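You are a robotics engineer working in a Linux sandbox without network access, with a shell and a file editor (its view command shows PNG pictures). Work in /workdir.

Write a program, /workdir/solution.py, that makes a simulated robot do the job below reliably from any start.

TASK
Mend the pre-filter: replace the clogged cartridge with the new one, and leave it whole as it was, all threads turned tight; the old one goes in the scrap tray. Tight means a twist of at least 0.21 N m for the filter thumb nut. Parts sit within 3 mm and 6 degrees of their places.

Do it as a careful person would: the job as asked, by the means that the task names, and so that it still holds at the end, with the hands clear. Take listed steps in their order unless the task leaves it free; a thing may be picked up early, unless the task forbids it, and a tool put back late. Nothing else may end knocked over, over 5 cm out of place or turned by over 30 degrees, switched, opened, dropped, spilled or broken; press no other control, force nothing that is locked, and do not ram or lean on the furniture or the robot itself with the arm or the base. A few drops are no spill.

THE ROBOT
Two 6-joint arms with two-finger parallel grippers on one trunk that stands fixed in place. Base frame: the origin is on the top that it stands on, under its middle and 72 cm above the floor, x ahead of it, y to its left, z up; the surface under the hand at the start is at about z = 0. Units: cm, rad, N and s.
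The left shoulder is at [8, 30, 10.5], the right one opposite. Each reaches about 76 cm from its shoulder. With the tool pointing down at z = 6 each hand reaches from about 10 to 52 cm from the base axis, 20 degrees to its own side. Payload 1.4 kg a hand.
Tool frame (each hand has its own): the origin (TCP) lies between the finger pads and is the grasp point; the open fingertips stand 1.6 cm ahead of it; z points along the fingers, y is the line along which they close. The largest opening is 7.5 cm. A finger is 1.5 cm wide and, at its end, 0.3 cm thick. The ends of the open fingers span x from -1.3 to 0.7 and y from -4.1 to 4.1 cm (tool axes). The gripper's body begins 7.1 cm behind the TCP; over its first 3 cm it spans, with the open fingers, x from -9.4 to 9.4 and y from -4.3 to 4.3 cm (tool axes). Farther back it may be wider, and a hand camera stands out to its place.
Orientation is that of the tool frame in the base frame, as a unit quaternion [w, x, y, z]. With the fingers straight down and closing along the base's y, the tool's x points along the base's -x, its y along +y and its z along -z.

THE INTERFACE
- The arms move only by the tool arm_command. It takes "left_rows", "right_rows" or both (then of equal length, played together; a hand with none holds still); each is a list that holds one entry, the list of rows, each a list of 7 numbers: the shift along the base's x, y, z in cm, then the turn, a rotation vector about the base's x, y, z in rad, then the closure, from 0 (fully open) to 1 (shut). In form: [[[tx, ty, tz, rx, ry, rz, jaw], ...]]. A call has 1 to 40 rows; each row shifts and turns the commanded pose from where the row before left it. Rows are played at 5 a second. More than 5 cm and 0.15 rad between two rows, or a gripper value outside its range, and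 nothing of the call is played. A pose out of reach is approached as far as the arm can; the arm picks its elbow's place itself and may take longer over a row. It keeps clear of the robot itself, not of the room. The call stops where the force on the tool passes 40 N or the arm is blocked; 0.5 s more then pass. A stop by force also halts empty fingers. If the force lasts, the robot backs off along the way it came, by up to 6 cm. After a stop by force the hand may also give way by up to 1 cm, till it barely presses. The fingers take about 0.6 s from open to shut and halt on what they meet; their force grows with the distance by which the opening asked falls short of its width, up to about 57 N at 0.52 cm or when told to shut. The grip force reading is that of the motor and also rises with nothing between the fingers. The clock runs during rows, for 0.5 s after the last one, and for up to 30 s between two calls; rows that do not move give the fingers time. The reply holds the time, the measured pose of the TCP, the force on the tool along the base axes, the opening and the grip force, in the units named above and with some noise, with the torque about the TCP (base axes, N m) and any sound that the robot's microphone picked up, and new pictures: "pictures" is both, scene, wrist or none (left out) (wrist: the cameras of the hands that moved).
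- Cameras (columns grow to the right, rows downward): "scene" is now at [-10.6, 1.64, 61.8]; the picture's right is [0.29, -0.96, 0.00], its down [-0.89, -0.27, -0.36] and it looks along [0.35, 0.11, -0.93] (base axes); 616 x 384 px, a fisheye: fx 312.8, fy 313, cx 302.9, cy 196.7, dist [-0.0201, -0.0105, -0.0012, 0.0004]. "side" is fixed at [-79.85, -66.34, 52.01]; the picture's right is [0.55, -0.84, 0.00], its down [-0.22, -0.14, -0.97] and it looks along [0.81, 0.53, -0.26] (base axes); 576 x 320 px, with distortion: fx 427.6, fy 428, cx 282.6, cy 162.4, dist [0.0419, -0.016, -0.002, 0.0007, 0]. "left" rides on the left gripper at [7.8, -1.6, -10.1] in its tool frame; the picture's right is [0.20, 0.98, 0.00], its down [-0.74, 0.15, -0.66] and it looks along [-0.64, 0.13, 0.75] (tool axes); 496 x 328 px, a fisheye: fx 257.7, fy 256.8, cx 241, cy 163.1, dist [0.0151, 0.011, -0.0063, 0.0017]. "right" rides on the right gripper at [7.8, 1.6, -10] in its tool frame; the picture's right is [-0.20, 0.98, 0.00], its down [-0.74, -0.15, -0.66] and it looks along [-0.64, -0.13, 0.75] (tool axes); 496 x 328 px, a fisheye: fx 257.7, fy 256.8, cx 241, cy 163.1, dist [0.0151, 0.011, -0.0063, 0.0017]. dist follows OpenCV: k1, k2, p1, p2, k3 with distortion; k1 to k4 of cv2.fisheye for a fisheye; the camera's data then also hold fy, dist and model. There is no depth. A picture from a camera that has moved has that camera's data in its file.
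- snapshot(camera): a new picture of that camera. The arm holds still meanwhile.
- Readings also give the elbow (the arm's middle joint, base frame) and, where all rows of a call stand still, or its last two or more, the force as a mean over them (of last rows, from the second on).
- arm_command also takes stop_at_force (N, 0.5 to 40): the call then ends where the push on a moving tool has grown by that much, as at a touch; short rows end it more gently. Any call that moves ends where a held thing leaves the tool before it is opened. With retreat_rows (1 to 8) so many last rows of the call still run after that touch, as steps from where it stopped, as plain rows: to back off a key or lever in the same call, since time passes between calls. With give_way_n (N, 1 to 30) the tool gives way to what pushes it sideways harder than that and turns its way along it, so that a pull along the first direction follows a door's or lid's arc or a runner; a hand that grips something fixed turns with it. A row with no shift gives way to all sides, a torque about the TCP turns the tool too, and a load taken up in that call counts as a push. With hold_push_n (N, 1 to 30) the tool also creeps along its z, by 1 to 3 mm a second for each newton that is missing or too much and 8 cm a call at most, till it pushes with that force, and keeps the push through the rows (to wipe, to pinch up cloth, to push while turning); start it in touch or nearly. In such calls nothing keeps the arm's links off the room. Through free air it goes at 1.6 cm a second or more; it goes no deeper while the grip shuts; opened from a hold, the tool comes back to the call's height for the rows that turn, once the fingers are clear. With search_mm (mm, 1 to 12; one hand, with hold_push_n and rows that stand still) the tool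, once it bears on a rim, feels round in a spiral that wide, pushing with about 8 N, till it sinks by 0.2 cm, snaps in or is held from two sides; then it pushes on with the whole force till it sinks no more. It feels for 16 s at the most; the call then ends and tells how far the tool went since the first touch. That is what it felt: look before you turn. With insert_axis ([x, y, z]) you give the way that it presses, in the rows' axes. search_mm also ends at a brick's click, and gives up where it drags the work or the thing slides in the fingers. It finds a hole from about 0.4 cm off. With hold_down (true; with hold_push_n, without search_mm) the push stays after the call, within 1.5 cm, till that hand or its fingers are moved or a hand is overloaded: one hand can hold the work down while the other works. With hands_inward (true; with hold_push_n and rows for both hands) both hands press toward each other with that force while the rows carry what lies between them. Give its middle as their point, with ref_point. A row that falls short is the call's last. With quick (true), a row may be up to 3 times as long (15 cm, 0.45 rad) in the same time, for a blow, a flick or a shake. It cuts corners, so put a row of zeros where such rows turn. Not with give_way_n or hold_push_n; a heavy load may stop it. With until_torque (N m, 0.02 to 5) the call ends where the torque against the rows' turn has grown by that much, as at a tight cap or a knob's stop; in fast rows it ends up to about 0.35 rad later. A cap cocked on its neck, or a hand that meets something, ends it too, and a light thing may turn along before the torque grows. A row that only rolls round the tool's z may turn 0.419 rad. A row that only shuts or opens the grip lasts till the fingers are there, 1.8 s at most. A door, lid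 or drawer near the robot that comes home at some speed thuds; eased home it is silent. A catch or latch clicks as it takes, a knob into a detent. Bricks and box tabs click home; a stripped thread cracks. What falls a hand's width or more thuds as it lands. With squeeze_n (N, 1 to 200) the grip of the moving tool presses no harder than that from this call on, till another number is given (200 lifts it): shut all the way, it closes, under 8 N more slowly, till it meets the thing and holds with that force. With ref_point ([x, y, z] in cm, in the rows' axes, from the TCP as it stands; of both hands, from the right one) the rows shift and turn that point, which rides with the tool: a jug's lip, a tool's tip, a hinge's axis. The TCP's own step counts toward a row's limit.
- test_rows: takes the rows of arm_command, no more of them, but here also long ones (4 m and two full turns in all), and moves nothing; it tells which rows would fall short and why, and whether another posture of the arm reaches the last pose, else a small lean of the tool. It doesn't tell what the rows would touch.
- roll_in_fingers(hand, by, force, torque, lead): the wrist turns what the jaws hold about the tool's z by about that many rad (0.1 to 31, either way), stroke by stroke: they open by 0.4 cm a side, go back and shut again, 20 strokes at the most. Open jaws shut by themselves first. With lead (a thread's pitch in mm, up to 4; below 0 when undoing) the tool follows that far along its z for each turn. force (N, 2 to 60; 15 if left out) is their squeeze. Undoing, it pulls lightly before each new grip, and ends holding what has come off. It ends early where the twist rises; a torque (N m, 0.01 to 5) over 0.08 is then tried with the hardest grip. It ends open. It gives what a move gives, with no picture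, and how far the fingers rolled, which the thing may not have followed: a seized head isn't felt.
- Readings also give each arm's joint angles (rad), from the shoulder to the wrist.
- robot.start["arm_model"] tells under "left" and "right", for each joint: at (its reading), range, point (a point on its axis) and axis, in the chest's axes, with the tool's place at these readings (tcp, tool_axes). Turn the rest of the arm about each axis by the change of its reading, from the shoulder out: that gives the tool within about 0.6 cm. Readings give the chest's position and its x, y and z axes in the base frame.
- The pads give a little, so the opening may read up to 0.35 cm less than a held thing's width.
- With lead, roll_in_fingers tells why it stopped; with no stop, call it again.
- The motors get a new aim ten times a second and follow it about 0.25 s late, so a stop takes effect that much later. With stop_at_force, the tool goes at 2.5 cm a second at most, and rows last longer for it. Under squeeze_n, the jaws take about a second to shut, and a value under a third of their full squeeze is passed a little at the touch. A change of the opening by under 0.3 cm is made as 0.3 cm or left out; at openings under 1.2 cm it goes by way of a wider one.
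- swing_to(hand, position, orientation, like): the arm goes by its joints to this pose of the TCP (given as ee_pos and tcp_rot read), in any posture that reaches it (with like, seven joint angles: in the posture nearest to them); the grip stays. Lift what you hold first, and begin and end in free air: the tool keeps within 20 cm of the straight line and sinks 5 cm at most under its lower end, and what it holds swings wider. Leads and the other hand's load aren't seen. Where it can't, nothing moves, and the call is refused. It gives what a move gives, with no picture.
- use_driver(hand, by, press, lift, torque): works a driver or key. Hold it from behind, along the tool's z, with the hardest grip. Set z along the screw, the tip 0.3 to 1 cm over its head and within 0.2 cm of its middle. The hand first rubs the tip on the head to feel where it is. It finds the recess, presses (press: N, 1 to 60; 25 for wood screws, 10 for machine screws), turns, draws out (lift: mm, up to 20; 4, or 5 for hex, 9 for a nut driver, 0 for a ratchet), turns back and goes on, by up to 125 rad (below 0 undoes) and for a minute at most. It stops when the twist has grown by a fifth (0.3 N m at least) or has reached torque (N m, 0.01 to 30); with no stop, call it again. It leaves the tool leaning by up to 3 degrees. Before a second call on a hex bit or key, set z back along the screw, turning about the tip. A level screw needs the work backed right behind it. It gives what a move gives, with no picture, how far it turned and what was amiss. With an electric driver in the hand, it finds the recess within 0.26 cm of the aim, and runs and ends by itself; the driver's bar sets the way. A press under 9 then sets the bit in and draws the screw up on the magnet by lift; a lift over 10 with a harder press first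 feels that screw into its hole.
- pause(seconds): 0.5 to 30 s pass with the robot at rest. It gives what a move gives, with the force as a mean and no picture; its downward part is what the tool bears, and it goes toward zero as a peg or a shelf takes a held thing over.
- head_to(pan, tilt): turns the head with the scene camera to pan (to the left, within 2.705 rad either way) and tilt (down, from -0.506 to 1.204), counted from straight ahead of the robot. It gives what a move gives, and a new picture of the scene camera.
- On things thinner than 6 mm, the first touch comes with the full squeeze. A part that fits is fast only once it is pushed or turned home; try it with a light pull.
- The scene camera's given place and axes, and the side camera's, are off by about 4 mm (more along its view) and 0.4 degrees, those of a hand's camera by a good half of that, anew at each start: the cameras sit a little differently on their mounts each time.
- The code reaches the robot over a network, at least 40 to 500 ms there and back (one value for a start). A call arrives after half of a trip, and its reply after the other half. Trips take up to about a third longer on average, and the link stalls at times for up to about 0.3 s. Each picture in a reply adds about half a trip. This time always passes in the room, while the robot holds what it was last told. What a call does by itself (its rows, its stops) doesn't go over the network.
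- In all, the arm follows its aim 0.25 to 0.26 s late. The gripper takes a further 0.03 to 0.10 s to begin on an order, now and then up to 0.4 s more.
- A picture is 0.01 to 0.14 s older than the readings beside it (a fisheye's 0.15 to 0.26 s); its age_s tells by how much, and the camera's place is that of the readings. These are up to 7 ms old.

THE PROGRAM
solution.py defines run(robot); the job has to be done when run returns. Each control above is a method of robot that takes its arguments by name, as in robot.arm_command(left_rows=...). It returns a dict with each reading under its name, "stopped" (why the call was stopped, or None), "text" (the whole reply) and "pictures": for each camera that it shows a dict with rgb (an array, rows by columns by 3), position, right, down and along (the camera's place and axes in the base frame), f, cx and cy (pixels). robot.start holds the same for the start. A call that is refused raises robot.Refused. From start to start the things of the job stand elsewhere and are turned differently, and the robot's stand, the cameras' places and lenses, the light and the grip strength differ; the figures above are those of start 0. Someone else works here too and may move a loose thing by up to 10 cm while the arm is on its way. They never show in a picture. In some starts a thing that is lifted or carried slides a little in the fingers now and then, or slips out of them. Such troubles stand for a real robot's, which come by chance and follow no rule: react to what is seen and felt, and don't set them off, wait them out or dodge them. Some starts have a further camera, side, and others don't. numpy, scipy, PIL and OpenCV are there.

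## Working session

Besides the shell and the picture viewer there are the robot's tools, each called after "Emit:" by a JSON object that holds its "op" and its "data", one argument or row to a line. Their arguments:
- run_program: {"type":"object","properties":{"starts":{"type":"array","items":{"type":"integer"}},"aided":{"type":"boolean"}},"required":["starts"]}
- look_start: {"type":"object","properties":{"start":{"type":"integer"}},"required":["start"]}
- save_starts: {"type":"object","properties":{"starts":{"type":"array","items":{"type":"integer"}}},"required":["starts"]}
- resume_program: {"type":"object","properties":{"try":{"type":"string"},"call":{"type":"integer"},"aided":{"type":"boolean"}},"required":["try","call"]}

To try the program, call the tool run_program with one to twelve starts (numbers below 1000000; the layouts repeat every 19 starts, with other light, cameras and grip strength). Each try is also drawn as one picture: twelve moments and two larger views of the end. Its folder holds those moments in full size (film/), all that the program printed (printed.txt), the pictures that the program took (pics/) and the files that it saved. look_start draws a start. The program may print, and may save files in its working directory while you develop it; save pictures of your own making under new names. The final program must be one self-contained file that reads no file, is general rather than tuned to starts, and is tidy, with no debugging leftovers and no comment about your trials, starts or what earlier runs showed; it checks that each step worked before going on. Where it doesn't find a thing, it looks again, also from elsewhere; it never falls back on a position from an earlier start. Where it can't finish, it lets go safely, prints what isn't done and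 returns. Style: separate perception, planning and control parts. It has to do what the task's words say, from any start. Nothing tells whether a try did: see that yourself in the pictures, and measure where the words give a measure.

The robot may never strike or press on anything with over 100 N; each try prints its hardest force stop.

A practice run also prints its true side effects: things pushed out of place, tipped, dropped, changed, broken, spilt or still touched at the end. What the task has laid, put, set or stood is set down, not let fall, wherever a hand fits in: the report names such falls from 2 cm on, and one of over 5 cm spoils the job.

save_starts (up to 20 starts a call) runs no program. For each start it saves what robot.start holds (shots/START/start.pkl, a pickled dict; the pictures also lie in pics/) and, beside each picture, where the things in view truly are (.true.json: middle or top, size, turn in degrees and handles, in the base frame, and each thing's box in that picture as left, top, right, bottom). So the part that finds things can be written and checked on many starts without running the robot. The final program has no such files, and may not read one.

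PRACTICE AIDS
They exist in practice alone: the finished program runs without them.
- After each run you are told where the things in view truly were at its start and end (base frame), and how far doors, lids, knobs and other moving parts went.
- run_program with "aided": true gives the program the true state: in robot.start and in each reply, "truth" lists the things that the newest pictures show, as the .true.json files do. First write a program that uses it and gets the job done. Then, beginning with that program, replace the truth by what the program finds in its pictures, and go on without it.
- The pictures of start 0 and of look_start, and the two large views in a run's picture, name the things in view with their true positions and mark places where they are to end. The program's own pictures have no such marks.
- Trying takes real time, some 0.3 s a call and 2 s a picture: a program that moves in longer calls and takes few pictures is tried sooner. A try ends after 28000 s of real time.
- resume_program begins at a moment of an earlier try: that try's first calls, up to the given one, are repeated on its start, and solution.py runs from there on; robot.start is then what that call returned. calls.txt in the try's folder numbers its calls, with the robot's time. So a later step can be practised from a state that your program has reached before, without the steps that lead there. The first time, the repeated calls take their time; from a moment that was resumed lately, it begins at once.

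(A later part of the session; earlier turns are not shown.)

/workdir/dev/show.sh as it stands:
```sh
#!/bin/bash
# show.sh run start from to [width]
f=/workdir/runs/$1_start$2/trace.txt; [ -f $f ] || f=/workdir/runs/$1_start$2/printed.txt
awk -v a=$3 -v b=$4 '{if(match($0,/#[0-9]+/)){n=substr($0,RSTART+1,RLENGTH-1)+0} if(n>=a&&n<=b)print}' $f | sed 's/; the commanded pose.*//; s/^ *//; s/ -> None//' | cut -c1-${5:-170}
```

Emit:
{"op": "run_program", "data": {
  "starts": [52,53,55,63,66,62,65,67],
  "aided": true
}}

```text
start 52: the program ran to its end; ended at 1260 s after 692 calls; force stops 0; side effects: none; picture: runs/032_start52/film.png
truly, at the start (base frame, cm): water filter base middle [13.1, 10.6, 6.6], turned -21.0 degrees; new cartridge middle [14.7, 40.3, 3.5], turned -88.0 degrees; filter barrel middle [13.1, 10.6, 6.6], turned -21.0 degrees; filter cover middle [13.1, 10.6, 10.3], turned -21.0 degrees; filter thumb nut middle [13.1, 10.6, 11.7], turned -21.0 degrees; rod cap middle [13.1, 10.6, 13.3], turned -21.0 degrees; clogged cartridge middle [13.1, 10.6, 6.0], turned -21.0 degrees; scrap tray top [15.5, -10.0, 0.4], turned -90.0 degrees; blue cartridge tray middle [14.7, 40.3, 1.1], turned -88.0 degrees; water filter leaflet middle [42.8, 8.7, 13.3], turned -80.0 degrees; scrap tray middle [15.5, -10.0, 1.3], turned -90.0 degrees; flat batteries drawer middle [62.7, 28.8, 30.4], slid to 0.0 (shut 0.0, open 9.0); spare pegs drawer middle [62.7, 19.6, 30.4], slid to 0.0 (shut 0.0, open 9.0); coat buttons drawer middle [62.7, 28.8, 37.0], slid to 0.0 (shut 0.0, open 9.0); tap washers drawer middle [62.7, 19.6, 37.0], slid to 0.0 (shut 0.0, open 9.0); rubber bands drawer middle [62.7, 10.4, 30.4], slid to 0.0 (shut 0.0,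 open 9.0)
truly, at the end (base frame, cm): water filter base middle [13.1, 10.6, 6.6], turned -21.0 degrees; new cartridge middle [14.7, 40.3, 3.5], turned -88.0 degrees; filter barrel middle [13.2, 10.6, 6.6], turned -32.0 degrees; filter cover middle [13.1, 10.6, 10.4], turned -11.0 degrees; filter thumb nut middle [13.2, 10.6, 11.7], turned 34.0 degrees; rod cap middle [30.2, 36.0, 0.9], turned 63.0 degrees; clogged cartridge middle [13.1, 10.6, 6.0], turned -21.0 degrees; scrap tray top [15.5, -10.0, 0.4], turned -90.0 degrees; blue cartridge tray middle [14.7, 40.3, 1.1], turned -88.0 degrees; scrap tray middle [15.5, -10.0, 1.3], turned -90.0 degrees
truly, parts that move: flat batteries drawer slides from 0 (shut) to 90 (open) mm: 0 at the start, 0 to 0 on the way, 0 at the end; spare pegs drawer slides from 0 (shut) to 90 (open) mm: 0 at the start, 0 to 0 on the way, 0 at the end; coat buttons drawer slides from 0 (shut) to 90 (open) mm: 0 at the start, 0 to 0 on the way, 0 at the end; tap washers drawer slides from 0 (shut) to 90 (open) mm: 0 at the start, 0 to 0 on the way, 0 at the end; rubber bands drawer slides from 0 (shut) to 90 (open) mm: 0 at the start, 0 to 0 on the way, 0 at the end
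>> cover (0, [13.1, 10.6, 10.4]) barrel (0, [13.0, 10.6, 6.6]) t 551.3
>> cover (0, [13.1, 10.6, 10.4]) barrel (0, [13.1, 10.6, 6.6]) t 767.0
>> cover (0, [13.1, 10.6, 10.4]) barrel (0, [13.0, 10.6, 6.6]) t 854.9
>> upset nut (90, [27.2, 47.2, 1.4]) t 906.1
>> righted nut (180, [27.4, 46.3, 0.6]) t 935.9
!! #656 t=1219.9 TROUBLE the thumb nut does not get tight
!! #668 t=1233.3 TROUBLE the thumb nut does not get tight
!! #679 t=1242.8 TROUBLE the thumb nut does not get tight
!! #689 t=1251.5 TROUBLE the thumb nut does not get tight
Could not i: the thumb nut does not get tight.

start 53: the program ran to its end; ended at 1265 s after 654 calls; force stops 0; side effects: none; picture: runs/032_start53/film.png
truly, at the start (base frame, cm): water filter base middle [17.0, -8.5, 6.6], turned -74.0 degrees; new cartridge middle [20.5, 25.0, 3.5], turned -90.0 degrees; cartridge seal middle [17.0, -8.5, 9.6], turned -74.0 degrees; filter barrel middle [17.0, -8.5, 6.6], turned -74.0 degrees; filter cover middle [17.0, -8.5, 10.3], turned -74.0 degrees; filter thumb nut middle [17.0, -8.5, 11.7], turned -74.0 degrees; rod cap middle [17.0, -8.5, 13.3], turned -74.0 degrees; clogged cartridge middle [17.0, -8.5, 6.0], turned -74.0 degrees; scrap tray top [21.9, -24.4, 0.4], turned -87.0 degrees; scrap tray middle [21.9, -24.4, 1.3], turned -87.0 degrees; blue cartridge tray middle [20.5, 25.0, 1.1], turned -90.0 degrees; water filter leaflet middle [44.8, -5.1, 13.3], turned -91.0 degrees; flat batteries drawer middle [67.7, 13.8, 30.4], slid to 0.0 (shut 0.0, open 9.0); coat buttons drawer middle [67.7, 13.8, 37.0], slid to 0.0 (shut 0.0, open 9.0); spare pegs drawer middle [67.7, 4.6, 30.4], slid to 0.0 (shut 0.0, open 9.0); odds and ends drawer middle [67.7,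 -13.8, 30.4], slid to 0.0 (shut 0.0, open 9.0)
truly, at the end (base frame, cm): water filter base middle [17.0, -8.5, 6.6], turned -74.0 degrees; new cartridge middle [20.5, 25.0, 3.5], turned -90.0 degrees; cartridge seal middle [17.0, -8.5, 9.6], turned -74.0 degrees; filter barrel middle [17.0, -8.5, 6.6], turned -72.0 degrees; filter cover middle [17.0, -8.5, 10.4], turned -51.0 degrees; filter thumb nut middle [17.1, -8.5, 11.7], turned 83.0 degrees; rod cap middle [31.2, -36.2, 0.9], turned -151.0 degrees; clogged cartridge middle [17.0, -8.5, 6.0], turned -74.0 degrees; scrap tray top [21.9, -24.4, 0.4], turned -87.0 degrees; blue cartridge tray middle [20.5, 25.0, 1.1], turned -90.0 degrees; scrap tray middle [21.9, -24.4, 1.3], turned -87.0 degrees
truly, parts that move: flat batteries drawer slides from 0 (shut) to 90 (open) mm: 0 at the start, 0 to 0 on the way, 0 at the end; coat buttons drawer slides from 0 (shut) to 90 (open) mm: 0 at the start, 0 to 0 on the way, 0 at the end; spare pegs drawer slides from 0 (shut) to 90 (open) mm: 0 at the start, 0 to 0 on the way, 0 at the end; odds and ends drawer slides from 0 (shut) to 90 (open) mm: 0 at the start, 0 to 0 on the way, 0 at the end
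>> cover (0, [17.0, -8.5, 10.4]) barrel (0, [17.1, -8.5, 6.6]) t 491.0
>> cover (0, [17.0, -8.5, 10.4]) barrel (0, [17.0, -8.6, 6.6]) t 686.5
>> cover (0, [17.0, -8.5, 10.4]) barrel (0, [17.0, -8.6, 6.6]) t 778.0
>> upset nut (90, [26.2, -46.5, 1.4]) t 854.8
>> righted nut (180, [26.5, -45.7, 0.6]) t 901.9
!! #616 t=1215.3 TROUBLE the thumb nut does not get tight
!! #627 t=1229.7 TROUBLE the thumb nut does not get tight
!! #637 t=1240.5 TROUBLE the thumb nut does not get tight
!! #651 t=1255.2 TROUBLE the thumb nut does not get tight
Could not i: the thumb nut does not get tight.

start 55: the program ran to its end; ended at 1406 s after 633 calls; force stops 0; side effects: none; picture: runs/032_start55/film.png
truly, at the start (base frame, cm): water filter base middle [18.7, 2.7, 6.6], turned -75.0 degrees; new cartridge middle [20.5, 30.0, 3.5], turned -90.0 degrees; cartridge seal middle [18.7, 2.7, 9.6], turned -75.0 degrees; filter barrel middle [18.7, 2.7, 6.6], turned -75.0 degrees; filter cover middle [18.7, 2.7, 10.3], turned -75.0 degrees; filter thumb nut middle [18.7, 2.7, 11.7], turned -75.0 degrees; rod cap middle [18.7, 2.7, 13.3], turned -75.0 degrees; clogged cartridge middle [18.7, 2.7, 6.0], turned -75.0 degrees; scrap tray top [20.5, -20.0, 0.4], turned -90.0 degrees; blue cartridge tray middle [20.5, 30.0, 1.1], turned -90.0 degrees; scrap tray middle [20.5, -20.0, 1.3], turned -90.0 degrees; water filter leaflet middle [44.6, 1.2, 13.3], turned -94.0 degrees; flat batteries drawer middle [67.7, 18.8, 30.4], slid to 0.0 (shut 0.0, open 9.0); odds and ends drawer middle [67.7, -8.8, 30.4], slid to 0.0 (shut 0.0, open 9.0); spare pegs drawer middle [67.7, 9.6, 30.4], slid to 0.0 (shut 0.0, open 9.0); coat buttons drawer middle [67.7, 18.8,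 37.0], slid to 0.0 (shut 0.0, open 9.0)
truly, at the end (base frame, cm): water filter base middle [18.7, 2.7, 6.6], turned -75.0 degrees; new cartridge middle [20.5, 30.0, 3.5], turned -90.0 degrees; cartridge seal middle [18.6, 2.7, 9.6], turned -75.0 degrees; filter barrel middle [18.6, 2.6, 6.6], turned -79.0 degrees; filter cover middle [18.6, 2.7, 10.4], turned -81.0 degrees; filter thumb nut middle [18.6, 2.6, 11.7], turned 17.0 degrees; rod cap middle [25.5, 17.8, 0.9], turned -42.0 degrees; clogged cartridge middle [18.6, 2.7, 6.0], turned -75.0 degrees; scrap tray top [20.5, -20.0, 0.4], turned -90.0 degrees; blue cartridge tray middle [20.5, 30.0, 1.1], turned -90.0 degrees; scrap tray middle [20.5, -20.0, 1.3], turned -90.0 degrees
truly, parts that move: flat batteries drawer slides from 0 (shut) to 90 (open) mm: 0 at the start, 0 to 0 on the way, 0 at the end; odds and ends drawer slides from 0 (shut) to 90 (open) mm: 0 at the start, 0 to 0 on the way, 0 at the end; spare pegs drawer slides from 0 (shut) to 90 (open) mm: 0 at the start, 0 to 0 on the way, 0 at the end; coat buttons drawer slides from 0 (shut) to 90 (open) mm: 0 at the start, 0 to 0 on the way, 0 at the end; spare batteries drawer slides from 0 (shut) to 90 (open) mm: 0 at the start, 0 to 0 on the way, 0 at the end; rubber bands drawer slides from 0 (shut) to 90 (open) mm: 0 at the start, 0 to 0 on the way, 0 at the end
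>> cover (0, [18.6, 2.7, 10.4]) barrel (0, [18.6, 2.7, 6.6]) t 566.4
>> cover (0, [18.6, 2.7, 10.4]) barrel (0, [18.6, 2.6, 6.6]) t 838.4
>> cover (0, [18.6, 2.7, 10.4]) barrel (0, [18.6, 2.6, 6.6]) t 937.6
>> upset nut (90, [33.4, 32.7, 1.4]) t 998.5
>> righted nut (180, [33.2, 32.0, 0.6]) t 1036.0
!! #599 t=1352.9 TROUBLE the thumb nut does not get tight
!! #609 t=1368.2 TROUBLE the thumb nut does not get tight
!! #619 t=1381.1 TROUBLE the thumb nut does not get tight
!! #630 t=1395.2 TROUBLE the thumb nut does not get tight
Could not i: the thumb nut does not get tight.

start 63: the program ran to its end; ended at 1249 s after 650 calls; force stops 0; side effects: none; picture: runs/032_start63/film.png
truly, at the start (base frame, cm): water filter base middle [9.6, 14.1, 6.6], turned -82.0 degrees; new cartridge middle [19.8, 29.8, 3.5], turned -89.0 degrees; filter barrel middle [9.6, 14.1, 6.6], turned -82.0 degrees; filter cover middle [9.6, 14.1, 10.3], turned -82.0 degrees; filter thumb nut middle [9.6, 14.1, 11.7], turned -82.0 degrees; rod cap middle [9.6, 14.1, 13.3], turned -82.0 degrees; clogged cartridge middle [9.6, 14.1, 6.0], turned -82.0 degrees; scrap tray top [23.0, -18.9, 0.4], turned -87.0 degrees; scrap tray middle [23.0, -18.9, 1.3], turned -87.0 degrees; blue cartridge tray middle [19.8, 29.8, 1.1], turned -89.0 degrees; water filter leaflet middle [48.1, -5.1, 13.3], turned -92.0 degrees; flat batteries drawer middle [67.7, 18.8, 30.4], slid to 0.0 (shut 0.0, open 9.0); white linen tray middle [49.5, -34.0, -18.2], turned -90.0 degrees; coat buttons drawer middle [67.7, 18.8, 37.0], slid to 0.0 (shut 0.0, open 9.0); spare pegs drawer middle [67.7, 9.6, 30.4], slid to 0.0 (shut 0.0, open 9.0); tap washers drawer middle [67.7, 9.6, 37.0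], slid to 0.0 (shut 0.0, open 9.0)
truly, at the end (base frame, cm): water filter base middle [9.6, 14.1, 6.6], turned -82.0 degrees; new cartridge middle [19.8, 29.8, 3.5], turned -89.0 degrees; filter barrel middle [9.7, 14.0, 6.6], turned -94.0 degrees; filter cover middle [9.7, 14.1, 10.4], turned -104.0 degrees; filter thumb nut middle [9.6, 14.1, 11.7], turned 7.0 degrees; rod cap middle [26.2, 13.7, 0.9], turned -45.0 degrees; clogged cartridge middle [9.6, 14.1, 6.0], turned -82.0 degrees; scrap tray top [23.0, -18.9, 0.4], turned -87.0 degrees; blue cartridge tray middle [19.8, 29.8, 1.1], turned -89.0 degrees; scrap tray middle [23.0, -18.9, 1.3], turned -87.0 degrees
truly, parts that move: flat batteries drawer slides from 0 (shut) to 90 (open) mm: 0 at the start, 0 to 0 on the way, 0 at the end; coat buttons drawer slides from 0 (shut) to 90 (open) mm: 0 at the start, 0 to 0 on the way, 0 at the end; spare pegs drawer slides from 0 (shut) to 90 (open) mm: 0 at the start, 0 to 0 on the way, 0 at the end; tap washers drawer slides from 0 (shut) to 90 (open) mm: 0 at the start, 0 to 0 on the way, 0 at the end
>> cover (0, [9.6, 14.0, 10.4]) barrel (0, [9.6, 14.0, 6.6]) t 504.5
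>> cover (0, [9.6, 14.0, 10.4]) barrel (0, [9.6, 14.0, 6.6]) t 713.7
>> cover (0, [9.6, 14.1, 10.4]) barrel (0, [9.6, 14.0, 6.6]) t 809.0
>> upset nut (90, [32.8, 24.2, 1.4]) t 861.9
>> righted nut (180, [32.1, 23.9, 0.6]) t 893.5
!! #613 t=1200.9 TROUBLE the thumb nut does not get tight
!! #627 t=1218.0 TROUBLE the thumb nut does not get tight
!! #637 t=1228.5 TROUBLE the thumb nut does not get tight
!! #647 t=1238.9 TROUBLE the thumb nut does not get tight
Could not i: the thumb nut does not get tight.

start 66: the program ran to its end; ended at 1172 s after 623 calls; force stops 0; side effects: none; picture: runs/032_start66/film.png
truly, at the start (base frame, cm): water filter base middle [15.4, 13.5, 6.6], turned -53.0 degrees; new cartridge middle [19.6, 39.1, 3.5], turned -100.0 degrees; filter barrel middle [15.4, 13.5, 6.6], turned -53.0 degrees; filter cover middle [15.4, 13.5, 10.3], turned -53.0 degrees; filter thumb nut middle [15.4, 13.5, 11.7], turned -53.0 degrees; rod cap middle [15.4, 13.5, 13.3], turned -53.0 degrees; clogged cartridge middle [15.4, 13.5, 6.0], turned -53.0 degrees; scrap tray top [21.6, -9.1, 0.4], turned -84.0 degrees; blue cartridge tray middle [19.6, 39.1, 1.1], turned -100.0 degrees; water filter leaflet middle [48.1, 6.7, 13.3], turned -71.0 degrees; scrap tray middle [21.6, -9.1, 1.3], turned -84.0 degrees; flat batteries drawer middle [67.7, 28.8, 30.4], slid to 0.0 (shut 0.0, open 9.0); spare pegs drawer middle [67.7, 19.6, 30.4], slid to 0.0 (shut 0.0, open 9.0); coat buttons drawer middle [67.7, 28.8, 37.0], slid to 0.0 (shut 0.0, open 9.0); rubber bands drawer middle [67.7, 10.4, 30.4], slid to 0.0 (shut 0.0, open 9.0); tap washers drawer middle [67.7, 19.6, 37.0], slid to 0.0 (shut 0.0, open 9.0)
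truly, at the end (base frame, cm): water filter base middle [15.4, 13.5, 6.6], turned -53.0 degrees; new cartridge middle [19.6, 39.1, 3.5], turned -100.0 degrees; filter barrel middle [15.3, 13.4, 6.6], turned -58.0 degrees; filter cover middle [15.4, 13.5, 10.4], turned -45.0 degrees; filter thumb nut middle [15.3, 13.5, 11.7], turned 119.0 degrees; rod cap middle [30.6, 32.8, 0.9], turned 15.0 degrees; clogged cartridge middle [15.4, 13.5, 6.0], turned -53.0 degrees; scrap tray top [21.6, -9.1, 0.4], turned -84.0 degrees; blue cartridge tray middle [19.6, 39.1, 1.1], turned -100.0 degrees
truly, parts that move: flat batteries drawer slides from 0 (shut) to 90 (open) mm: 0 at the start, 0 to 0 on the way, 0 at the end; spare pegs drawer slides from 0 (shut) to 90 (open) mm: 0 at the start, 0 to 0 on the way, 0 at the end; coat buttons drawer slides from 0 (shut) to 90 (open) mm: 0 at the start, 0 to 0 on the way, 0 at the end; rubber bands drawer slides from 0 (shut) to 90 (open) mm: 0 at the start, 0 to 0 on the way, 0 at the end; tap washers drawer slides from 0 (shut) to 90 (open) mm: 0 at the start, 0 to 0 on the way, 0 at the end
>> cover (0, [15.4, 13.4, 10.4]) barrel (0, [15.4, 13.4, 6.6]) t 471.4
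>> cover (0, [15.3, 13.5, 10.4]) barrel (0, [15.3, 13.5, 6.6]) t 654.1
>> cover (0, [15.4, 13.4, 10.4]) barrel (0, [15.3, 13.5, 6.6]) t 740.0
>> upset nut (90, [21.7, 53.1, 1.4]) t 791.4
>> righted nut (180, [22.1, 52.4, 0.6]) t 824.5
!! #586 t=1128.6 TROUBLE the thumb nut does not get tight
!! #598 t=1142.5 TROUBLE the thumb nut does not get tight
!! #610 t=1154.0 TROUBLE the thumb nut does not get tight
!! #620 t=1163.2 TROUBLE the thumb nut does not get tight
Could not i: the thumb nut does not get tight.

start 62: the program ran to its end; ended at 1301 s after 632 calls; force stops 0; side effects: none; picture: runs/032_start62/film.png
truly, at the start (base frame, cm): water filter base middle [11.4, 2.6, 6.6], turned -101.0 degrees; new cartridge middle [18.2, 23.5, 3.5], turned -88.0 degrees; filter barrel middle [11.4, 2.6, 6.6], turned -101.0 degrees; filter cover middle [11.4, 2.6, 10.3], turned -101.0 degrees; filter thumb nut middle [11.4, 2.6, 11.7], turned -101.0 degrees; rod cap middle [11.4, 2.6, 13.3], turned -101.0 degrees; clogged cartridge middle [11.4, 2.6, 6.0], turned -101.0 degrees; scrap tray top [20.9, -18.6, 0.4], turned -89.0 degrees; scrap tray middle [20.9, -18.6, 1.3], turned -89.0 degrees; blue cartridge tray middle [18.2, 23.5, 1.1], turned -88.0 degrees; water filter leaflet middle [47.2, 3.0, 13.3], turned -99.0 degrees; flat batteries drawer middle [67.7, 18.8, 30.4], slid to 0.0 (shut 0.0, open 9.0); spare pegs drawer middle [67.7, 9.6, 30.4], slid to 0.0 (shut 0.0, open 9.0); coat buttons drawer middle [67.7, 18.8, 37.0], slid to 0.0 (shut 0.0, open 9.0); odds and ends drawer middle [67.7, -8.8, 30.4], slid to 0.0 (shut 0.0, open 9.0); rechargeable battery middle [66.3, -10.5, 38.1], turned 90.0 degrees
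truly, at the end (base frame, cm): water filter base middle [11.4, 2.6, 6.6], turned -101.0 degrees; new cartridge middle [18.2, 23.5, 3.5], turned -88.0 degrees; filter barrel middle [11.4, 2.7, 6.6], turned -103.0 degrees; filter cover middle [11.4, 2.7, 10.4], turned -110.0 degrees; filter thumb nut middle [11.4, 2.6, 11.7], turned -177.0 degrees; rod cap middle [24.7, 12.1, 0.9], turned -134.0 degrees; clogged cartridge middle [11.3, 2.6, 6.0], turned -101.0 degrees; scrap tray top [20.9, -18.6, 0.4], turned -89.0 degrees; blue cartridge tray middle [18.2, 23.5, 1.1], turned -88.0 degrees; scrap tray middle [20.9, -18.6, 1.3], turned -89.0 degrees
truly, parts that move: flat batteries drawer slides from 0 (shut) to 90 (open) mm: 0 at the start, 0 to 0 on the way, 0 at the end; spare pegs drawer slides from 0 (shut) to 90 (open) mm: 0 at the start, 0 to 0 on the way, 0 at the end; coat buttons drawer slides from 0 (shut) to 90 (open) mm: 0 at the start, 0 to 0 on the way, 0 at the end; odds and ends drawer slides from 0 (shut) to 90 (open) mm: 0 at the start, 0 to 0 on the way, 0 at the end; spare batteries drawer slides from 0 (shut) to 90 (open) mm: 0 at the start, 0 to 0 on the way, 0 at the end; rubber bands drawer slides from 0 (shut) to 90 (open) mm: 0 at the start, 0 to 0 on the way, 0 at the end
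>> cover (0, [11.3, 2.6, 10.4]) barrel (0, [11.3, 2.7, 6.6]) t 519.8
>> cover (0, [11.3, 2.6, 10.4]) barrel (0, [11.4, 2.6, 6.6]) t 739.6
>> cover (0, [11.4, 2.6, 10.4]) barrel (0, [11.4, 2.6, 6.6]) t 849.6
>> upset nut (90, [30.9, 28.4, 1.4]) t 903.8
>> righted nut (180, [30.5, 27.6, 0.6]) t 938.6
!! #599 t=1253.9 TROUBLE the thumb nut does not get tight
!! #609 t=1267.8 TROUBLE the thumb nut does not get tight
!! #619 t=1279.5 TROUBLE the thumb nut does not get tight
!! #629 t=1290.6 TROUBLE the thumb nut does not get tight
Could not i: the thumb nut does not get tight.

start 65: the program ran to its end; ended at 1279 s after 661 calls; force stops 0; side effects: none; picture: runs/032_start65/film.png
truly, at the start (base frame, cm): water filter base middle [15.7, 12.7, 6.6], turned -52.0 degrees; new cartridge middle [20.2, 29.4, 3.5], turned -91.0 degrees; cartridge seal middle [15.7, 12.7, 9.6], turned -52.0 degrees; filter barrel middle [15.7, 12.7, 6.6], turned -52.0 degrees; filter cover middle [15.7, 12.7, 10.3], turned -52.0 degrees; filter thumb nut middle [15.7, 12.7, 11.7], turned -52.0 degrees; rod cap middle [15.7, 12.7, 13.3], turned -52.0 degrees; clogged cartridge middle [15.7, 12.7, 6.0], turned -52.0 degrees; scrap tray top [20.5, -20.0, 0.4], turned -90.0 degrees; blue cartridge tray middle [20.2, 29.4, 1.1], turned -91.0 degrees; scrap tray middle [20.5, -20.0, 1.3], turned -90.0 degrees; water filter leaflet middle [44.2, 0.4, 13.3], turned -107.0 degrees; flat batteries drawer middle [67.7, 18.8, 30.4], slid to 0.0 (shut 0.0, open 9.0); spare pegs drawer middle [67.7, 9.6, 30.4], slid to 0.0 (shut 0.0, open 9.0); odds and ends drawer middle [67.7, -8.8, 30.4], slid to 0.0 (shut 0.0, open 9.0); coat buttons drawer middle [67.7, 18.8,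 37.0], slid to 0.0 (shut 0.0, open 9.0)
truly, at the end (base frame, cm): water filter base middle [15.7, 12.7, 6.6], turned -52.0 degrees; new cartridge middle [20.2, 29.4, 3.5], turned -91.0 degrees; cartridge seal middle [15.6, 12.7, 9.6], turned -52.0 degrees; filter barrel middle [15.7, 12.7, 6.6], turned -87.0 degrees; filter cover middle [15.7, 12.8, 10.4], turned -95.0 degrees; filter thumb nut middle [15.6, 12.7, 11.7], turned 42.0 degrees; rod cap middle [29.4, 21.0, 0.9], turned -12.0 degrees; clogged cartridge middle [15.6, 12.7, 6.0], turned -52.0 degrees; scrap tray top [20.5, -20.0, 0.4], turned -90.0 degrees; blue cartridge tray middle [20.2, 29.4, 1.1], turned -91.0 degrees; scrap tray middle [20.5, -20.0, 1.3], turned -90.0 degrees
truly, parts that move: flat batteries drawer slides from 0 (shut) to 90 (open) mm: 0 at the start, 0 to 0 on the way, 0 at the end; spare pegs drawer slides from 0 (shut) to 90 (open) mm: 0 at the start, 0 to 0 on the way, 0 at the end; odds and ends drawer slides from 0 (shut) to 90 (open) mm: 0 at the start, 0 to 0 on the way, 0 at the end; coat buttons drawer slides from 0 (shut) to 90 (open) mm: 0 at the start, 0 to 0 on the way, 0 at the end; spare batteries drawer slides from 0 (shut) to 90 (open) mm: 0 at the start, 0 to 0 on the way, 0 at the end; rubber bands drawer slides from 0 (shut) to 90 (open) mm: 0 at the start, 0 to 0 on the way, 0 at the end
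>> cover (0, [15.7, 12.8, 10.4]) barrel (0, [15.7, 12.7, 6.6]) t 496.2
>> cover (0, [15.7, 12.7, 10.4]) barrel (0, [15.7, 12.8, 6.6]) t 699.3
>> cover (0, [15.7, 12.7, 10.4]) barrel (0, [15.7, 12.8, 6.6]) t 784.9
>> upset nut (90, [33.6, 32.5, 1.4]) t 840.0
>> righted nut (180, [33.1, 31.8, 0.6]) t 870.8
!! #513 t=895.8 TROUBLE the arm cannot bring the thumb nut to its place
!! #628 t=1236.1 TROUBLE the thumb nut does not get tight
!! #638 t=1248.9 TROUBLE the thumb nut does not get tight
!! #648 t=1258.8 TROUBLE the thumb nut does not get tight
!! #658 t=1269.4 TROUBLE the thumb nut does not get tight
Could not i: the thumb nut does not get tight.

start 67: the program ran to its end; ended at 1428 s after 804 calls; force stops 0; side effects: none; picture: runs/032_start67/film.png
truly, at the start (base frame, cm): water filter base middle [15.0, 17.7, 6.6], turned -21.0 degrees; new cartridge middle [17.8, 44.0, 3.5], turned -71.0 degrees; cartridge seal middle [15.0, 17.7, 9.6], turned -21.0 degrees; filter barrel middle [15.0, 17.7, 6.6], turned -21.0 degrees; filter cover middle [15.0, 17.7, 10.3], turned -21.0 degrees; filter thumb nut middle [15.0, 17.7, 11.7], turned -21.0 degrees; rod cap middle [15.0, 17.7, 13.3], turned -21.0 degrees; clogged cartridge middle [15.0, 17.7, 6.0], turned -21.0 degrees; scrap tray top [20.5, 0.0, 0.4], turned -90.0 degrees; water filter leaflet middle [41.8, 23.3, 13.3], turned -81.0 degrees; blue cartridge tray middle [17.8, 44.0, 1.1], turned -71.0 degrees; scrap tray middle [20.5, 0.0, 1.3], turned -90.0 degrees; white linen tray middle [49.5, -14.0, -18.2], turned -90.0 degrees; spare pegs drawer middle [67.7, 29.6, 30.4], slid to 0.0 (shut 0.0, open 9.0); rubber bands drawer middle [67.7, 20.4, 30.4], slid to 0.0 (shut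 0.0, open 9.0); flat batteries drawer middle [67.7, 38.8, 30.4], slid to 0.0 (shut 0.0, open 9.0)
truly, at the end (base frame, cm): water filter base middle [15.0, 17.7, 6.6], turned -21.0 degrees; new cartridge middle [17.8, 44.0, 3.5], turned -71.0 degrees; cartridge seal middle [15.0, 17.7, 9.6], turned -21.0 degrees; filter barrel middle [15.1, 17.7, 6.6], turned -25.0 degrees; filter cover middle [15.0, 17.7, 10.4], turned -36.0 degrees; filter thumb nut middle [15.1, 17.7, 11.7], turned 84.0 degrees; rod cap middle [10.5, 2.7, 0.9], turned -22.0 degrees; clogged cartridge middle [15.0, 17.7, 6.0], turned -21.0 degrees; scrap tray top [20.5, 0.0, 0.4], turned -90.0 degrees; blue cartridge tray middle [17.8, 44.0, 1.1], turned -71.0 degrees; water filter leaflet middle [41.8, 23.3, 13.3], turned -81.0 degrees
truly, parts that move: spare pegs drawer slides from 0 (shut) to 90 (open) mm: 0 at the start, 0 to 0 on the way, 0 at the end; rubber bands drawer slides from 0 (shut) to 90 (open) mm: 0 at the start, 0 to 0 on the way, 0 at the end; flat batteries drawer slides from 0 (shut) to 90 (open) mm: 0 at the start, 0 to 0 on the way, 0 at the end; tap washers drawer slides from 0 (shut) to 90 (open) mm: 0 at the start, 0 to 0 on the way, 0 at the end
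>> cover (0, [15.0, 17.8, 10.4]) barrel (0, [15.1, 17.8, 6.6]) t 465.1
>> cover (0, [15.0, 17.7, 10.4]) barrel (0, [15.0, 17.6, 6.6]) t 668.2
>> cover (0, [15.0, 17.7, 10.4]) barrel (0, [15.1, 17.7, 6.6]) t 752.7
>> upset nut (90, [12.7, 55.9, 1.4]) t 802.7
>> righted nut (180, [11.8, 55.3, 0.6]) t 832.5
!! #630 t=1042.4 TROUBLE the thumb nut does not reach its seat
!! #770 t=1390.1 TROUBLE the thumb nut does not get tight
!! #780 t=1401.0 TROUBLE the thumb nut does not get tight
!! #791 t=1410.8 TROUBLE the thumb nut does not get tight
!! #801 t=1420.0 TROUBLE the thumb nut does not get tight
Could not i: the thumb nut does not get tight.
```

```bash
cd /workdir; for s in 52 53 55 62 63 65 66 67; do echo "-- $s"; grep -n "slide_down\|mount thumb" runs/032_start$s/trace.txt | cut -c1-140 | tail -4; grep -c " rub " runs/032_start$s/trace.txt; done; dev/show.sh 032 52 505 560 | grep -v test_rows | head -70
```

```text
-- 52
238:   #439 t=760.9 slide_down  -> None rest -0.3 off [-0.06 -0.32]
277:   #499 t=848.8 slide_down  -> None rest 0.5 off [0.47 1.03]
307:== #555 t=935.9 mount thumb nut
326:   #579 t=975.4 slide_down  -> None rest -5.2 off [0.4  0.17]
25
-- 53
188:   #379 t=679.2 slide_down  -> None rest 0.2 off [-0.92  0.64]
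223:   #438 t=770.5 slide_down  -> None rest -0.3 off [ 0.26 -0.2 ]
258:== #510 t=901.9 mount thumb nut
278:   #536 t=950.0 slide_down  -> None rest -5.3 off [-0.04  0.58]
2
-- 55
211:   #389 t=829.7 slide_down  -> None rest 1.3 off [0.14 1.4 ]
247:   #442 t=929.0 slide_down  -> None rest 0.7 off [0.3  0.75]
277:== #497 t=1036.0 mount thumb nut
297:   #522 t=1088.2 slide_down  -> None rest -5.3 off [0.63 0.74]
9
-- 62
200:   #375 t=732.1 slide_down  -> None rest 0.4 off [-0.27  1.29]
244:   #441 t=842.1 slide_down  -> None rest -0.4 off [1.81 1.32]
274:== #496 t=938.6 mount thumb nut
293:   #522 t=986.4 slide_down  -> None rest -4.9 off [-0.3   0.19]
6
-- 63
213:   #396 t=706.6 slide_down  -> None rest -0.1 off [-0.06  0.58]
252:   #456 t=801.8 slide_down  -> None rest 0.3 off [-0.66  0.81]
282:== #512 t=893.5 mount thumb nut
301:   #536 t=936.1 slide_down  -> None rest -4.4 off [ 0.47 -0.16]
13
-- 65
236:   #441 t=778.0 slide_down  -> None rest -0.5 off [-0.58 -0.1 ]
266:== #498 t=870.8 mount thumb nut
283:== #526 t=912.7 mount thumb nut
302:   #550 t=953.5 slide_down  -> None rest -3.6 off [ 0.02 -0.19]
2
-- 66
199:   #370 t=647.6 slide_down  -> None rest 0.3 off [-0.66  0.47]
237:   #427 t=733.4 slide_down  -> None rest 0.8 off [-0.15  0.35]
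267:== #485 t=824.5 mount thumb nut
286:   #509 t=865.1 slide_down  -> None rest -4.5 off [ 0.07 -0.07]
2
-- 67
246:   #448 t=746.4 slide_down  -> None rest -0.1 off [-0.91 -0.2 ]
276:== #502 t=832.5 mount thumb nut
366:== #642 t=1059.5 mount thumb nut
385:   #666 t=1101.5 slide_down  -> None rest -3.8 off [ 0.36 -0.28]
38
#505 fit r2.5 d [ 0.11 -0.   -0.03] s0.91 n129
#505 t=854.9 locate_filter  [12.83 10.57  0.  ] true [13.1 10.6  0. ]
>> cover (0, [13.1, 10.6, 10.4]) barrel (0, [13.0, 10.6, 6.6]) t 854.9
#508 fit r2.5 d [-0.03 -0.14  0.02] s0.94 n36
#508 t=862.0 locate_part thumb nut [27.55 46.01  0.06] vs truth(rel) [4.22 1.41 0.63] mm tilt 0
#513 t=870.5 settle [27.47 46.3   1.95] 0.12 err [-0.04  0.91  0.63]
#514 t=872.3 shut 30.00 w 2.74
#526 t=887.3 feel [27.47 46.3   5.  ] 3.70 0.40 -> True moved [  0.15   0.95 -32.62] F [-1.0, -0.4, 7.1] w 2.74
#529 t=890.6 release  ['clo', 'sea', 'bar', 'cov'] [26.96 48.29  0.  ]
#529 t=890.6 tip thumb nut (([27.47 46.3   1.95] [27.47 46.3   5.  ] [27.47 46.3   5.  ] [27.47 46.3   2.3 ])) -> True 1 ways
#532 fit r2.5 d [ 0.64 -0.74  0.04] s0.36 n36
#532 fit r12.0 d [ 0.48 -0.86  0.59] s0.41 n37
#532 fit r12.0 d [ 0.38 -0.91  0.06] s0.57 n37
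#535 fit r2.5 d [0.15 0.31 0.03] s0.38 n36
#535 fit r2.5 d [-0.07  0.    0.08] s0.65 n37
#535 t=906.1 locate_part thumb nut [27.27 47.38  0.  ] vs truth(rel) [3.35 2.16 6.  ] mm tilt 90
>> upset nut (90, [27.2, 47.2, 1.4]) t 906.1
#538 fit r2.5 d [0.22 0.26 0.05] s0.38 n36
#538 fit r2.5 d [0.   0.02 0.08] s0.68 n37
#538 t=910.4 locate_part thumb nut [27.27 47.4   0.  ] vs truth(rel) [3.39 2.36 6.  ] mm tilt 90
#541 t=916.7 settle [27.27 47.4   1.97] 0.12 err [ 0.1  -0.21  0.23]
#542 t=918.5 shut 30.00 w 2.74
#548 t=925.4 feel [27.27 47.4   2.72] 1.90 0.40 -> True moved [-0.72  0.22 -8.95] F [1.3, -2.9, 10.6] w 2.74
#551 t=928.7 release  ['clo', 'sea', 'bar', 'cov'] [26.91 48.48  0.28]
#551 t=928.7 tip thumb nut (([27.27 47.4   1.97] [27.27 47.4   2.72] [27.27 47.4   2.72] [27.27 47.4   1.82])) -> True 1 ways
#554 fit r2.5 d [ 0.59 -2.01 -0.02] s0.89 n37
#554 t=935.9 locate_part thumb nut [27.49 46.47  0.26] vs truth(rel) [3.62 2.05 2.58] mm tilt 180
>> righted nut (180, [27.4, 46.3, 0.6]) t 935.9
== #555 t=935.9 mount thumb nut
#557 fit r2.5 d [-0.03  0.02 -0.02] s0.94 n37
#557 t=940.1 locate_part thumb nut [27.46 46.49  0.23] vs truth(rel) [3.33 2.3  2.33] mm tilt 180
#560 fit r2.5 d [-0.   -0.04 -0.01] s0.93 n37
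#560 t=944.2 locate_part thumb nut [27.46 46.46  0.22] vs truth(rel) [3.31 1.94 2.22] mm tilt 180
grip thumb nut pitch 0.10 turn 0.00 from [27.46 46.46  0.22] to [12.83 10.57 11.7 ]
```

```bash
cd /workdir; cat src/35_see.py; ls runs/032_start52/pics | tail -20
```

```text
# =============================================================================
# Perception: the things, from the hand camera
# =============================================================================
# Each function searches within `radius` of a guess and gives None if it fails.

NEAR, FAR = 2.5, 12.0
STANDING = np.array([0.5, 0.5, 0.12, 0.005, 0.005, 0.1])
ANY_WAY = np.array([1.0, 1.0, 1.0, 0.04, 0.04, 0.15])


def half_turn(radius):
    """Turns to try for an oblong: only a thing that was moved may have turned."""
    return np.arange(12) * np.pi / 12 if radius > 2 * NEAR else (0.0,)


def see_landmark(picture, stack, guess, radius):
    """Fit of the whole filter about its cover, for a camera whose pose is unsure."""
    shape = tuple(piece.raised(-COVER_MIDDLE) for piece in filter_shape(stack))
    top = best_fit(picture, shape[1:], guess.moved(COVER_MIDDLE * UP), radius, ANY_WAY)
    fit = best_of(picture.fit(shape, top.pose.nudged(np.r_[np.zeros(5), turn]), ANY_WAY, reach=7)
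                  for turn in half_turn(radius))
    return fit if fit.support > 0.6 and fit.count > 60 else None


def see_filter(picture, stack, guess, radius, blockers=()):
    fit = best_fit(picture, filter_shape(stack), guess, radius, STANDING, blockers,
                   half_turn(radius))
    if fit.support > 0.5 and fit.count > 40:
        return upright(fit.pose.outer(ROD_TOP * UP) * FLAT, fit.pose.yaw)
    return None


def has_tint(picture, part, points):
    colour = picture.colour(points)
    return colour is not None and part.tint[0] < tint(colour) < part.tint[1]


def see_part(picture, part, guess, radius, unsure=0.15):
    """A standing part, whose height is known to within `unsure`."""
    spread = np.array([0.5, 0.5, unsure if radius <= NEAR else 0.5, 0.01, 0.01, 0.0])
    fit = best_fit(picture, part.shape, guess, radius, spread,
                   accept=lambda pose: has_tint(picture, part, pose.outer(part.top_ring)))
    return Pose(fit.pose.at) if fit.support > part.clarity and fit.count > 15 else None


def see_on_edge(picture, part, guess, radius, possible):
    """A disc that stands on its edge: the point under it, and axes with z along its bore."""
    def accept(pose):
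        return possible(pose.at) and has_tint(picture, part, pose.outer(ring(0.7 * drum.radius)))

    drum = part.drum.raised(-(part.drum.bottom + part.drum.top) / 2)
    middle = Pose(guess.at * FLAT + drum.radius * UP, rot([0, np.pi / 2, 0]))
    fit = best_fit(picture, (drum,), middle, radius, np.array([0.12, 0.5, 0.5, 0.2, 0.02, 0.0]),
                   turns=np.arange(18) * np.pi / 9, accept=accept)
    return Pose(fit.pose.at * FLAT, fit.pose.axes) if fit.support > 0.5 and fit.count > 15 else None


def see_loose(picture, part, guess, radius, possible):
    """A part on the table; a flat one may stand on its edge at any `possible` point."""
    pose = see_part(picture, part, Pose(guess.at), radius, 0.6 if part is NEW else 0.15)
    if pose or not part.flat or (radius <= NEAR and guess.tilt < 1):
        return pose
    return see_on_edge(picture, part, guess, radius, possible)


def shows_spigot(picture, pose):
    """Whether the cover has rings on top, as it does when it lies upside down."""
    points = pose.outer(np.arange(1.2, 2.55, 0.05)[:, None, None] * ring(1.0) + COVER.height * UP)
    shade = np.log(picture.read(picture.rgb, picture.project(points)).sum(-1) + 1e-3)
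    shade = ndimage.uniform_filter1d(shade, 3, axis=0)
    return np.median(np.abs(shade[6:] - 2 * shade[3:-3] + shade[:-6]).max(0)) > 0.25


def see_scrap_tray(picture, guess, radius, blockers=()):
    spread = np.array([1.0, 1.0, 0.8, 0.02, 0.02, 0.15])
    fit = best_fit(picture, (SCRAP_TRAY,), guess, radius + 3, spread, blockers, half_turn(FAR)[:6])
    return upright(fit.pose.at, fit.pose.yaw) if fit.support > 0.45 and fit.count > 30 else None


def see_held(picture, part, guess, unsure):
    """A part in the fingers; its frame has its y along the line of the grip."""
    fit = picture.fit(part.shape, guess, np.array([0.3, 0.08, unsure, 0.01, 0.02, 0.0]))
    return fit.pose if fit.support > 0.6 * part.clarity else None
588_left.json
588_left.png
604_left.json
604_left.png
607_left.json
607_left.png
610_left.json
610_left.png
620_left.json
620_left.png
627_left.json
627_left.png
636_left.json
636_left.png
716_left.json
716_left.png
729_left.json
729_left.png
740_left.json
740_left.png
```

```bash
cd /workdir; for d in runs/0*; do f=$d/trace.txt; [ -f $f ] || f=$d/printed.txt; awk -v d=$d '/^== /{s=$0} /^   grip /{g=$2" "$3} /slipped out/{print d, g, "|", s, "|", $2, $3}' $f; done | cut -c1-150; dev/show.sh 032 67 502 645 | grep -v test_rows | head -50
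```

```text
runs/014_start35 thumb nut | == #116 t=232.6 stow thumb nut | not take
runs/015_start20 cover pitch | == #508 t=962.0 mount cover | #523 t=982.8
runs/016_start30 thumb nut | == #120 t=232.7 stow thumb nut | #136 t=253.0
runs/016_start30 cover pitch | == #367 t=600.0 mount cover | #378 t=620.5
runs/016_start31 thumb nut | == #427 t=751.2 mount thumb nut | #440 t=770.4
runs/017_start20 thumb nut | == #370 t=676.5 mount thumb nut | #380 t=695.2
runs/017_start35 thumb nut | == #406 t=746.0 mount thumb nut | #415 t=762.2
runs/017_start35 thumb nut | == #418 t=764.7 mount thumb nut | #429 t=782.6
runs/018_start42 thumb nut | == #112 t=229.6 stow thumb nut | #125 t=248.9
runs/024_start45 cover pitch | == #338 t=619.5 mount cover | #350 t=647.5
runs/024_start54 cover pitch | == #334 t=578.6 mount cover | #347 t=600.3
runs/029_start54 cover pitch | == #334 t=578.6 mount cover | #349 t=617.8
runs/030_start45 cover pitch | == #338 t=619.5 mount cover | #350 t=665.1
runs/031_start64 cover pitch | == #136 t=280.9 stow cover | #153 t=312.1
runs/031_start64 cover pitch | == #229 t=439.1 shift cover ([  7.99 -51.91   0.  ] 3.00) | #245 t=467.0
== #502 t=832.5 mount thumb nut
#504 fit r2.5 d [-0.06 -0.    0.04] s0.95 n36
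#504 t=836.7 locate_part thumb nut [11.67 55.37  0.56] vs truth(rel) [-2.2   2.75  5.58] mm tilt 180
#507 fit r2.5 d [ 0.   -0.03  0.01] s0.94 n36
#507 t=841.0 locate_part thumb nut [11.68 55.34  0.57] vs truth(rel) [-2.16  2.45  5.68] mm tilt 180
grip thumb nut pitch 0.20 turn 0.00 from [11.68 55.34  0.57] to [15.09 17.49 11.7 ]
#511 t=845.5 settle [11.62 55.11  2.42] 0.12 err [0.64 0.44 0.53]
#512 t=847.3 shut 30.00 w 2.9
#513 t=849.7 pick thumb nut ([15.09 17.49 11.7 ] 2.20) [0.18 0.01 1.78] w 2.9
#516 fit r2.5 d [0.09 0.07 0.03] s0.92 n120
#516 t=858.0 locate_filter  [15.13 17.5   0.  ] true [15.  17.7  0. ]
#519 t=861.3 feel [15.02 17.65 15.68] 0.10 1.00 -> False moved [-0.36  0.19 -0.49] F [-0.3, -2.5, 2.1] w 2.88
#520 peck level 7.9 off [-0.31 -0.13] drift [-0.33 -0.06] F [2.4, -0.3, 1.2] w 2.88
#520 t=863.3 trim [15.02 17.65 15.58] err [-0.24  0.23  0.87] F 1.2 bias [ 0.55 11.48 -4.85  0.4  -2.9  -3.83]
#521 peck level -0.2 off [8.12 4.1 ] drift [7.17 0.49] F [1.0, -0.2, 9.4] w 2.71
held fit d [ 1.59  0.69 -0.  ] turn [0.   0.58 0.  ] s0.38 n43
#523 t=868.7 measure_grasp 0.03 [0.02 0.08 1.79] w 2.71 vs truth(rel) [ 0.63 -0.07 11.33] mm tilt 154
#524 peck level -2.1 off [0.98 1.06] drift [7.29 1.4 ] F [1.3, -0.2, 5.8] w 2.71
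#525 peck level -2.0 off [0.9  0.92] drift [7.26 2.08] F [2.1, -0.7, 4.2] w 2.71
#526 peck level 3.3 off [ 1.86 -2.1 ] drift [8.01 0.06] F [1.4, 0.1, 9.7] w 2.71
held fit d [ 1.31 -0.16 -0.05] turn [0.02 0.24 0.  ] s0.26 n43
#528 t=880.6 measure_grasp 0.03 [0.11 0.08 2.11] w 2.71 vs truth(rel) [0.71 0.36 7.91] mm tilt 155
#529 peck level 1.1 off [-1.22 -0.8 ] drift [ 5.32 -0.02] F [1.3, 0.2, 9.2] w 2.71
#530 peck level -3.8 off [1.01 0.56] drift [5.38 0.68] F [1.6, -0.2, 1.6] w 2.71
#531 t=887.9 feel [14.55 18.14 14.48] 1.20 1.20 -> True moved [ 3.98 -3.66  1.4 ] F [0.7, -0.7, 7.2] w 2.71
#532 t=889.2 rub [14.55 18.14 14.62] ([ 0.18 -0.24  0.  ]) h 12.55 sank -0.1 F -2.6
#533 t=890.4 feel [14.73 17.9  14.82] 1.54 1.20 -> True moved [ 2.15 -2.03 -1.89] F [1.7, 0.3, 6.5] w 2.71
#538 t=899.2 rub [14.55 18.14 14.63] [5] h 12.57 sank -0.0 F 3.4
#539 t=900.6 feel [14.64 18.43 14.33] 1.05 1.20 -> True moved [ 3.21 -6.1   1.22] F [-0.8, -0.3, 12.6] w 2.71
#540 t=902.2 rub [14.55 18.14 14.45] ([-0.18  0.24 -0.  ]) h 12.47 sank -0.9 F -1.7
#541 t=903.4 feel [14.37 18.38 14.65] 1.37 1.20 -> True moved [ 5.71 -5.97 -0.92] F [1.1, -0.4, 6.7] w 2.71
#542 t=904.7 rub [14.55 18.14 14.56] ([0.29 0.08 0.  ]) h 12.51 sank -0.3 F -1.6
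#543 t=905.9 feel [14.84 18.22 14.76] 1.48 1.20 -> True moved [ 1.29 -4.55 -1.66] F [1.6, -2.0, 7.4] w 2.71
#548 t=914.9 rub [14.55 18.14 14.6 ] [5] h 12.58 sank -0.5 F 3.6
#549 t=916.2 feel [14.32 18.33 14.3 ] 1.01 1.20 -> True moved [ 5.94 -5.49  2.28] F [-0.6, 0.1, 11.9] w 2.71
#550 t=917.8 rub [14.55 18.14 14.52] ([-0.29 -0.08 -0.  ]) h 12.46 sank -0.1 F -3.6
#551 t=919.0 feel [14.26 18.07 14.72] 1.44 1.20 -> True moved [ 6.23 -3.11 -1.69] F [1.5, 1.2, 5.6] w 2.71
#552 t=920.4 rub [14.55 18.14 14.55] ([0.05 0.5  0.  ]) h 12.53 sank -0.4 F -5.5
#553 t=921.7 feel [14.61 18.64 14.75] 1.47 1.20 -> True moved [ 3.19 -7.87 -1.68] F [1.7, -0.9, 6.2] w 2.71
#558 t=930.4 rub [14.55 18.14 14.59] [5] h 12.54 sank -0.2 F 5.0
#559 t=931.8 feel [14.29 17.99 14.29] 1.01 1.20 -> True moved [ 5.5  -2.18  2.18] F [1.1, 1.1, 13.1] w 2.71
#560 t=933.4 rub [14.55 18.14 14.5 ] ([-0.05 -0.5  -0.  ]) h 12.46 sank -0.3 F -0.6
#561 t=934.6 feel [14.5  17.65 14.7 ] 1.42 1.20 -> True moved [ 3.54  0.59 -1.6 ] F [0.7, 0.9, 7.1] w 2.71
#562 t=936.0 rub [14.55 18.14 14.54] ([-0.35  0.19  0.  ]) h 12.53 sank -0.5 F -5.6
#563 t=937.2 feel [14.2  18.33 14.74] 1.46 1.20 -> True moved [ 6.57 -5.24 -1.43] F [0.7, -1.0, 6.2] w 2.71
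#568 t=946.0 rub [14.55 18.14 14.6 ] [5] h 12.50 sank 0.2 F 3.8
#569 t=947.4 feel [14.6  17.85 14.3 ] 1.02 1.20 -> True moved [ 2.79 -1.06  2.28] F [1.0, 1.3, 12.7] w 2.71
#570 t=949.0 rub [14.55 18.14 14.53] ([ 0.35 -0.19 -0.  ]) h 12.45 sank -0.0 F -3.0
#571 t=950.2 feel [14.91 17.96 14.73] 1.45 1.20 -> True moved [ 0.27 -2.1  -1.83] F [0.0, -1.0, 6.6] w 2.71
#572 t=951.6 rub [14.55 18.14 14.55] ([-0.23 -0.2   0.  ]) h 12.52 sank -0.4 F -4.3
```

```bash
cd /workdir; dev/show.sh 032 65 498 552 | grep -v "^#[0-9]* fit" | head -50
```

```text
== #498 t=870.8 mount thumb nut
#500 t=875.5 locate_part thumb nut [33.01 31.78  0.33] vs truth(rel) [-0.91 -0.54  3.31] mm tilt 180
#503 t=880.0 locate_part thumb nut [33.   31.84  0.32] vs truth(rel) [-1.09 -0.02  3.17] mm tilt 180
grip thumb nut pitch -0.00 turn 0.00 from [33.   31.84  0.32] to [15.7  12.74 11.7 ]
#508 t=885.3 settle [33.   31.84  2.17] 0.12 err [ 0.48  0.28 -0.35]
#509 t=887.0 shut 30.00 w 2.89
#510 t=889.3 pick thumb nut ([15.7  12.74 11.7 ] 2.20) [0.04 0.   1.74] w 2.89
#513 t=895.8 locate_filter  [15.71 12.74  0.  ] true [15.7 12.7  0. ]
!! #513 t=895.8 TROUBLE the arm cannot bring the thumb nut to its place
== #514 t=895.8 recover 
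#515 t=896.9 snapshot  taken
#522 t=909.1 feel [33.01 31.07  3.34] 3.60 0.40 -> True moved [  0.45   1.2  -13.27] F [1.3, -1.3, 9.5] w 2.89
#525 t=912.7 release  ['clo', 'sea', 'bar', 'cov'] [33.02 31.2   0.27]
#525 t=912.7 recover  ['clo', 'sea', 'bar', 'cov'] {'new': array([20.54, 29.99,  0.5 ]), 'cap': array([29.45, 21.04, -0.06]), 'thu': array([33.02, 31.2 ,  0.27])}
== #526 t=912.7 mount thumb nut
#528 t=917.6 locate_part thumb nut [32.98 31.25  0.32] vs truth(rel) [-0.32  0.09  3.16] mm tilt 180
#531 t=922.1 locate_part thumb nut [32.98 31.22  0.31] vs truth(rel) [-0.38 -0.19  3.09] mm tilt 180
grip thumb nut pitch -0.00 turn 0.00 from [32.98 31.22  0.31] to [15.71 12.74 11.7 ]
#535 t=926.6 settle [32.98 31.22  2.16] 0.12 err [ 0.54  0.88 -0.55]
#536 t=928.3 shut 30.00 w 2.89
#537 t=930.5 pick thumb nut ([15.71 12.74 11.7 ] 2.20) [0.06 0.   1.73] w 2.89
#540 t=936.9 locate_filter  [15.73 12.73  0.  ] true [15.7 12.7  0. ]
#543 t=940.5 feel [15.75 12.68 15.63] 0.10 1.00 -> False moved [-0.49 -0.6  -1.09] F [-0.1, -0.3, 0.9] w 2.89
#544 peck level 5.7 off [1.58 0.63] drift [1.63 0.64] F [1.9, -0.5, 1.4] w 2.89
#544 t=942.6 trim [15.75 12.68 15.53] err [ 1.36 -1.11 -1.3 ] F 1.4 bias [ 0.03 -6.37 -1.53  2.39  2.37 -1.11]
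#545 peck level 3.4 off [0.01 3.87] drift [-0.64  0.29] F [2.2, -1.7, 11.8] w 2.89
held fit d [1.71 0.3  0.08] turn [ 0.01 -0.23 -0.  ] s0.84 n49
#547 t=948.0 measure_grasp 0.03 [-0.09  0.03  2.06] w 2.89 vs truth(rel) [-0.5   0.37  0.59] mm tilt 179
#548 peck level -5.8 off [ 0.04 -0.03] drift [-0.68  0.24] F [1.9, -1.2, 2.0] w 2.89
#550 t=953.5 feel [15.66 12.73 14.46] 1.20 1.20 -> False moved [ -0.14   0.6  -10.64] F [2.0, -2.1, 0.2] w 2.89
#550 t=953.5 slide_down  rest -3.6 off [ 0.02 -0.19]
```

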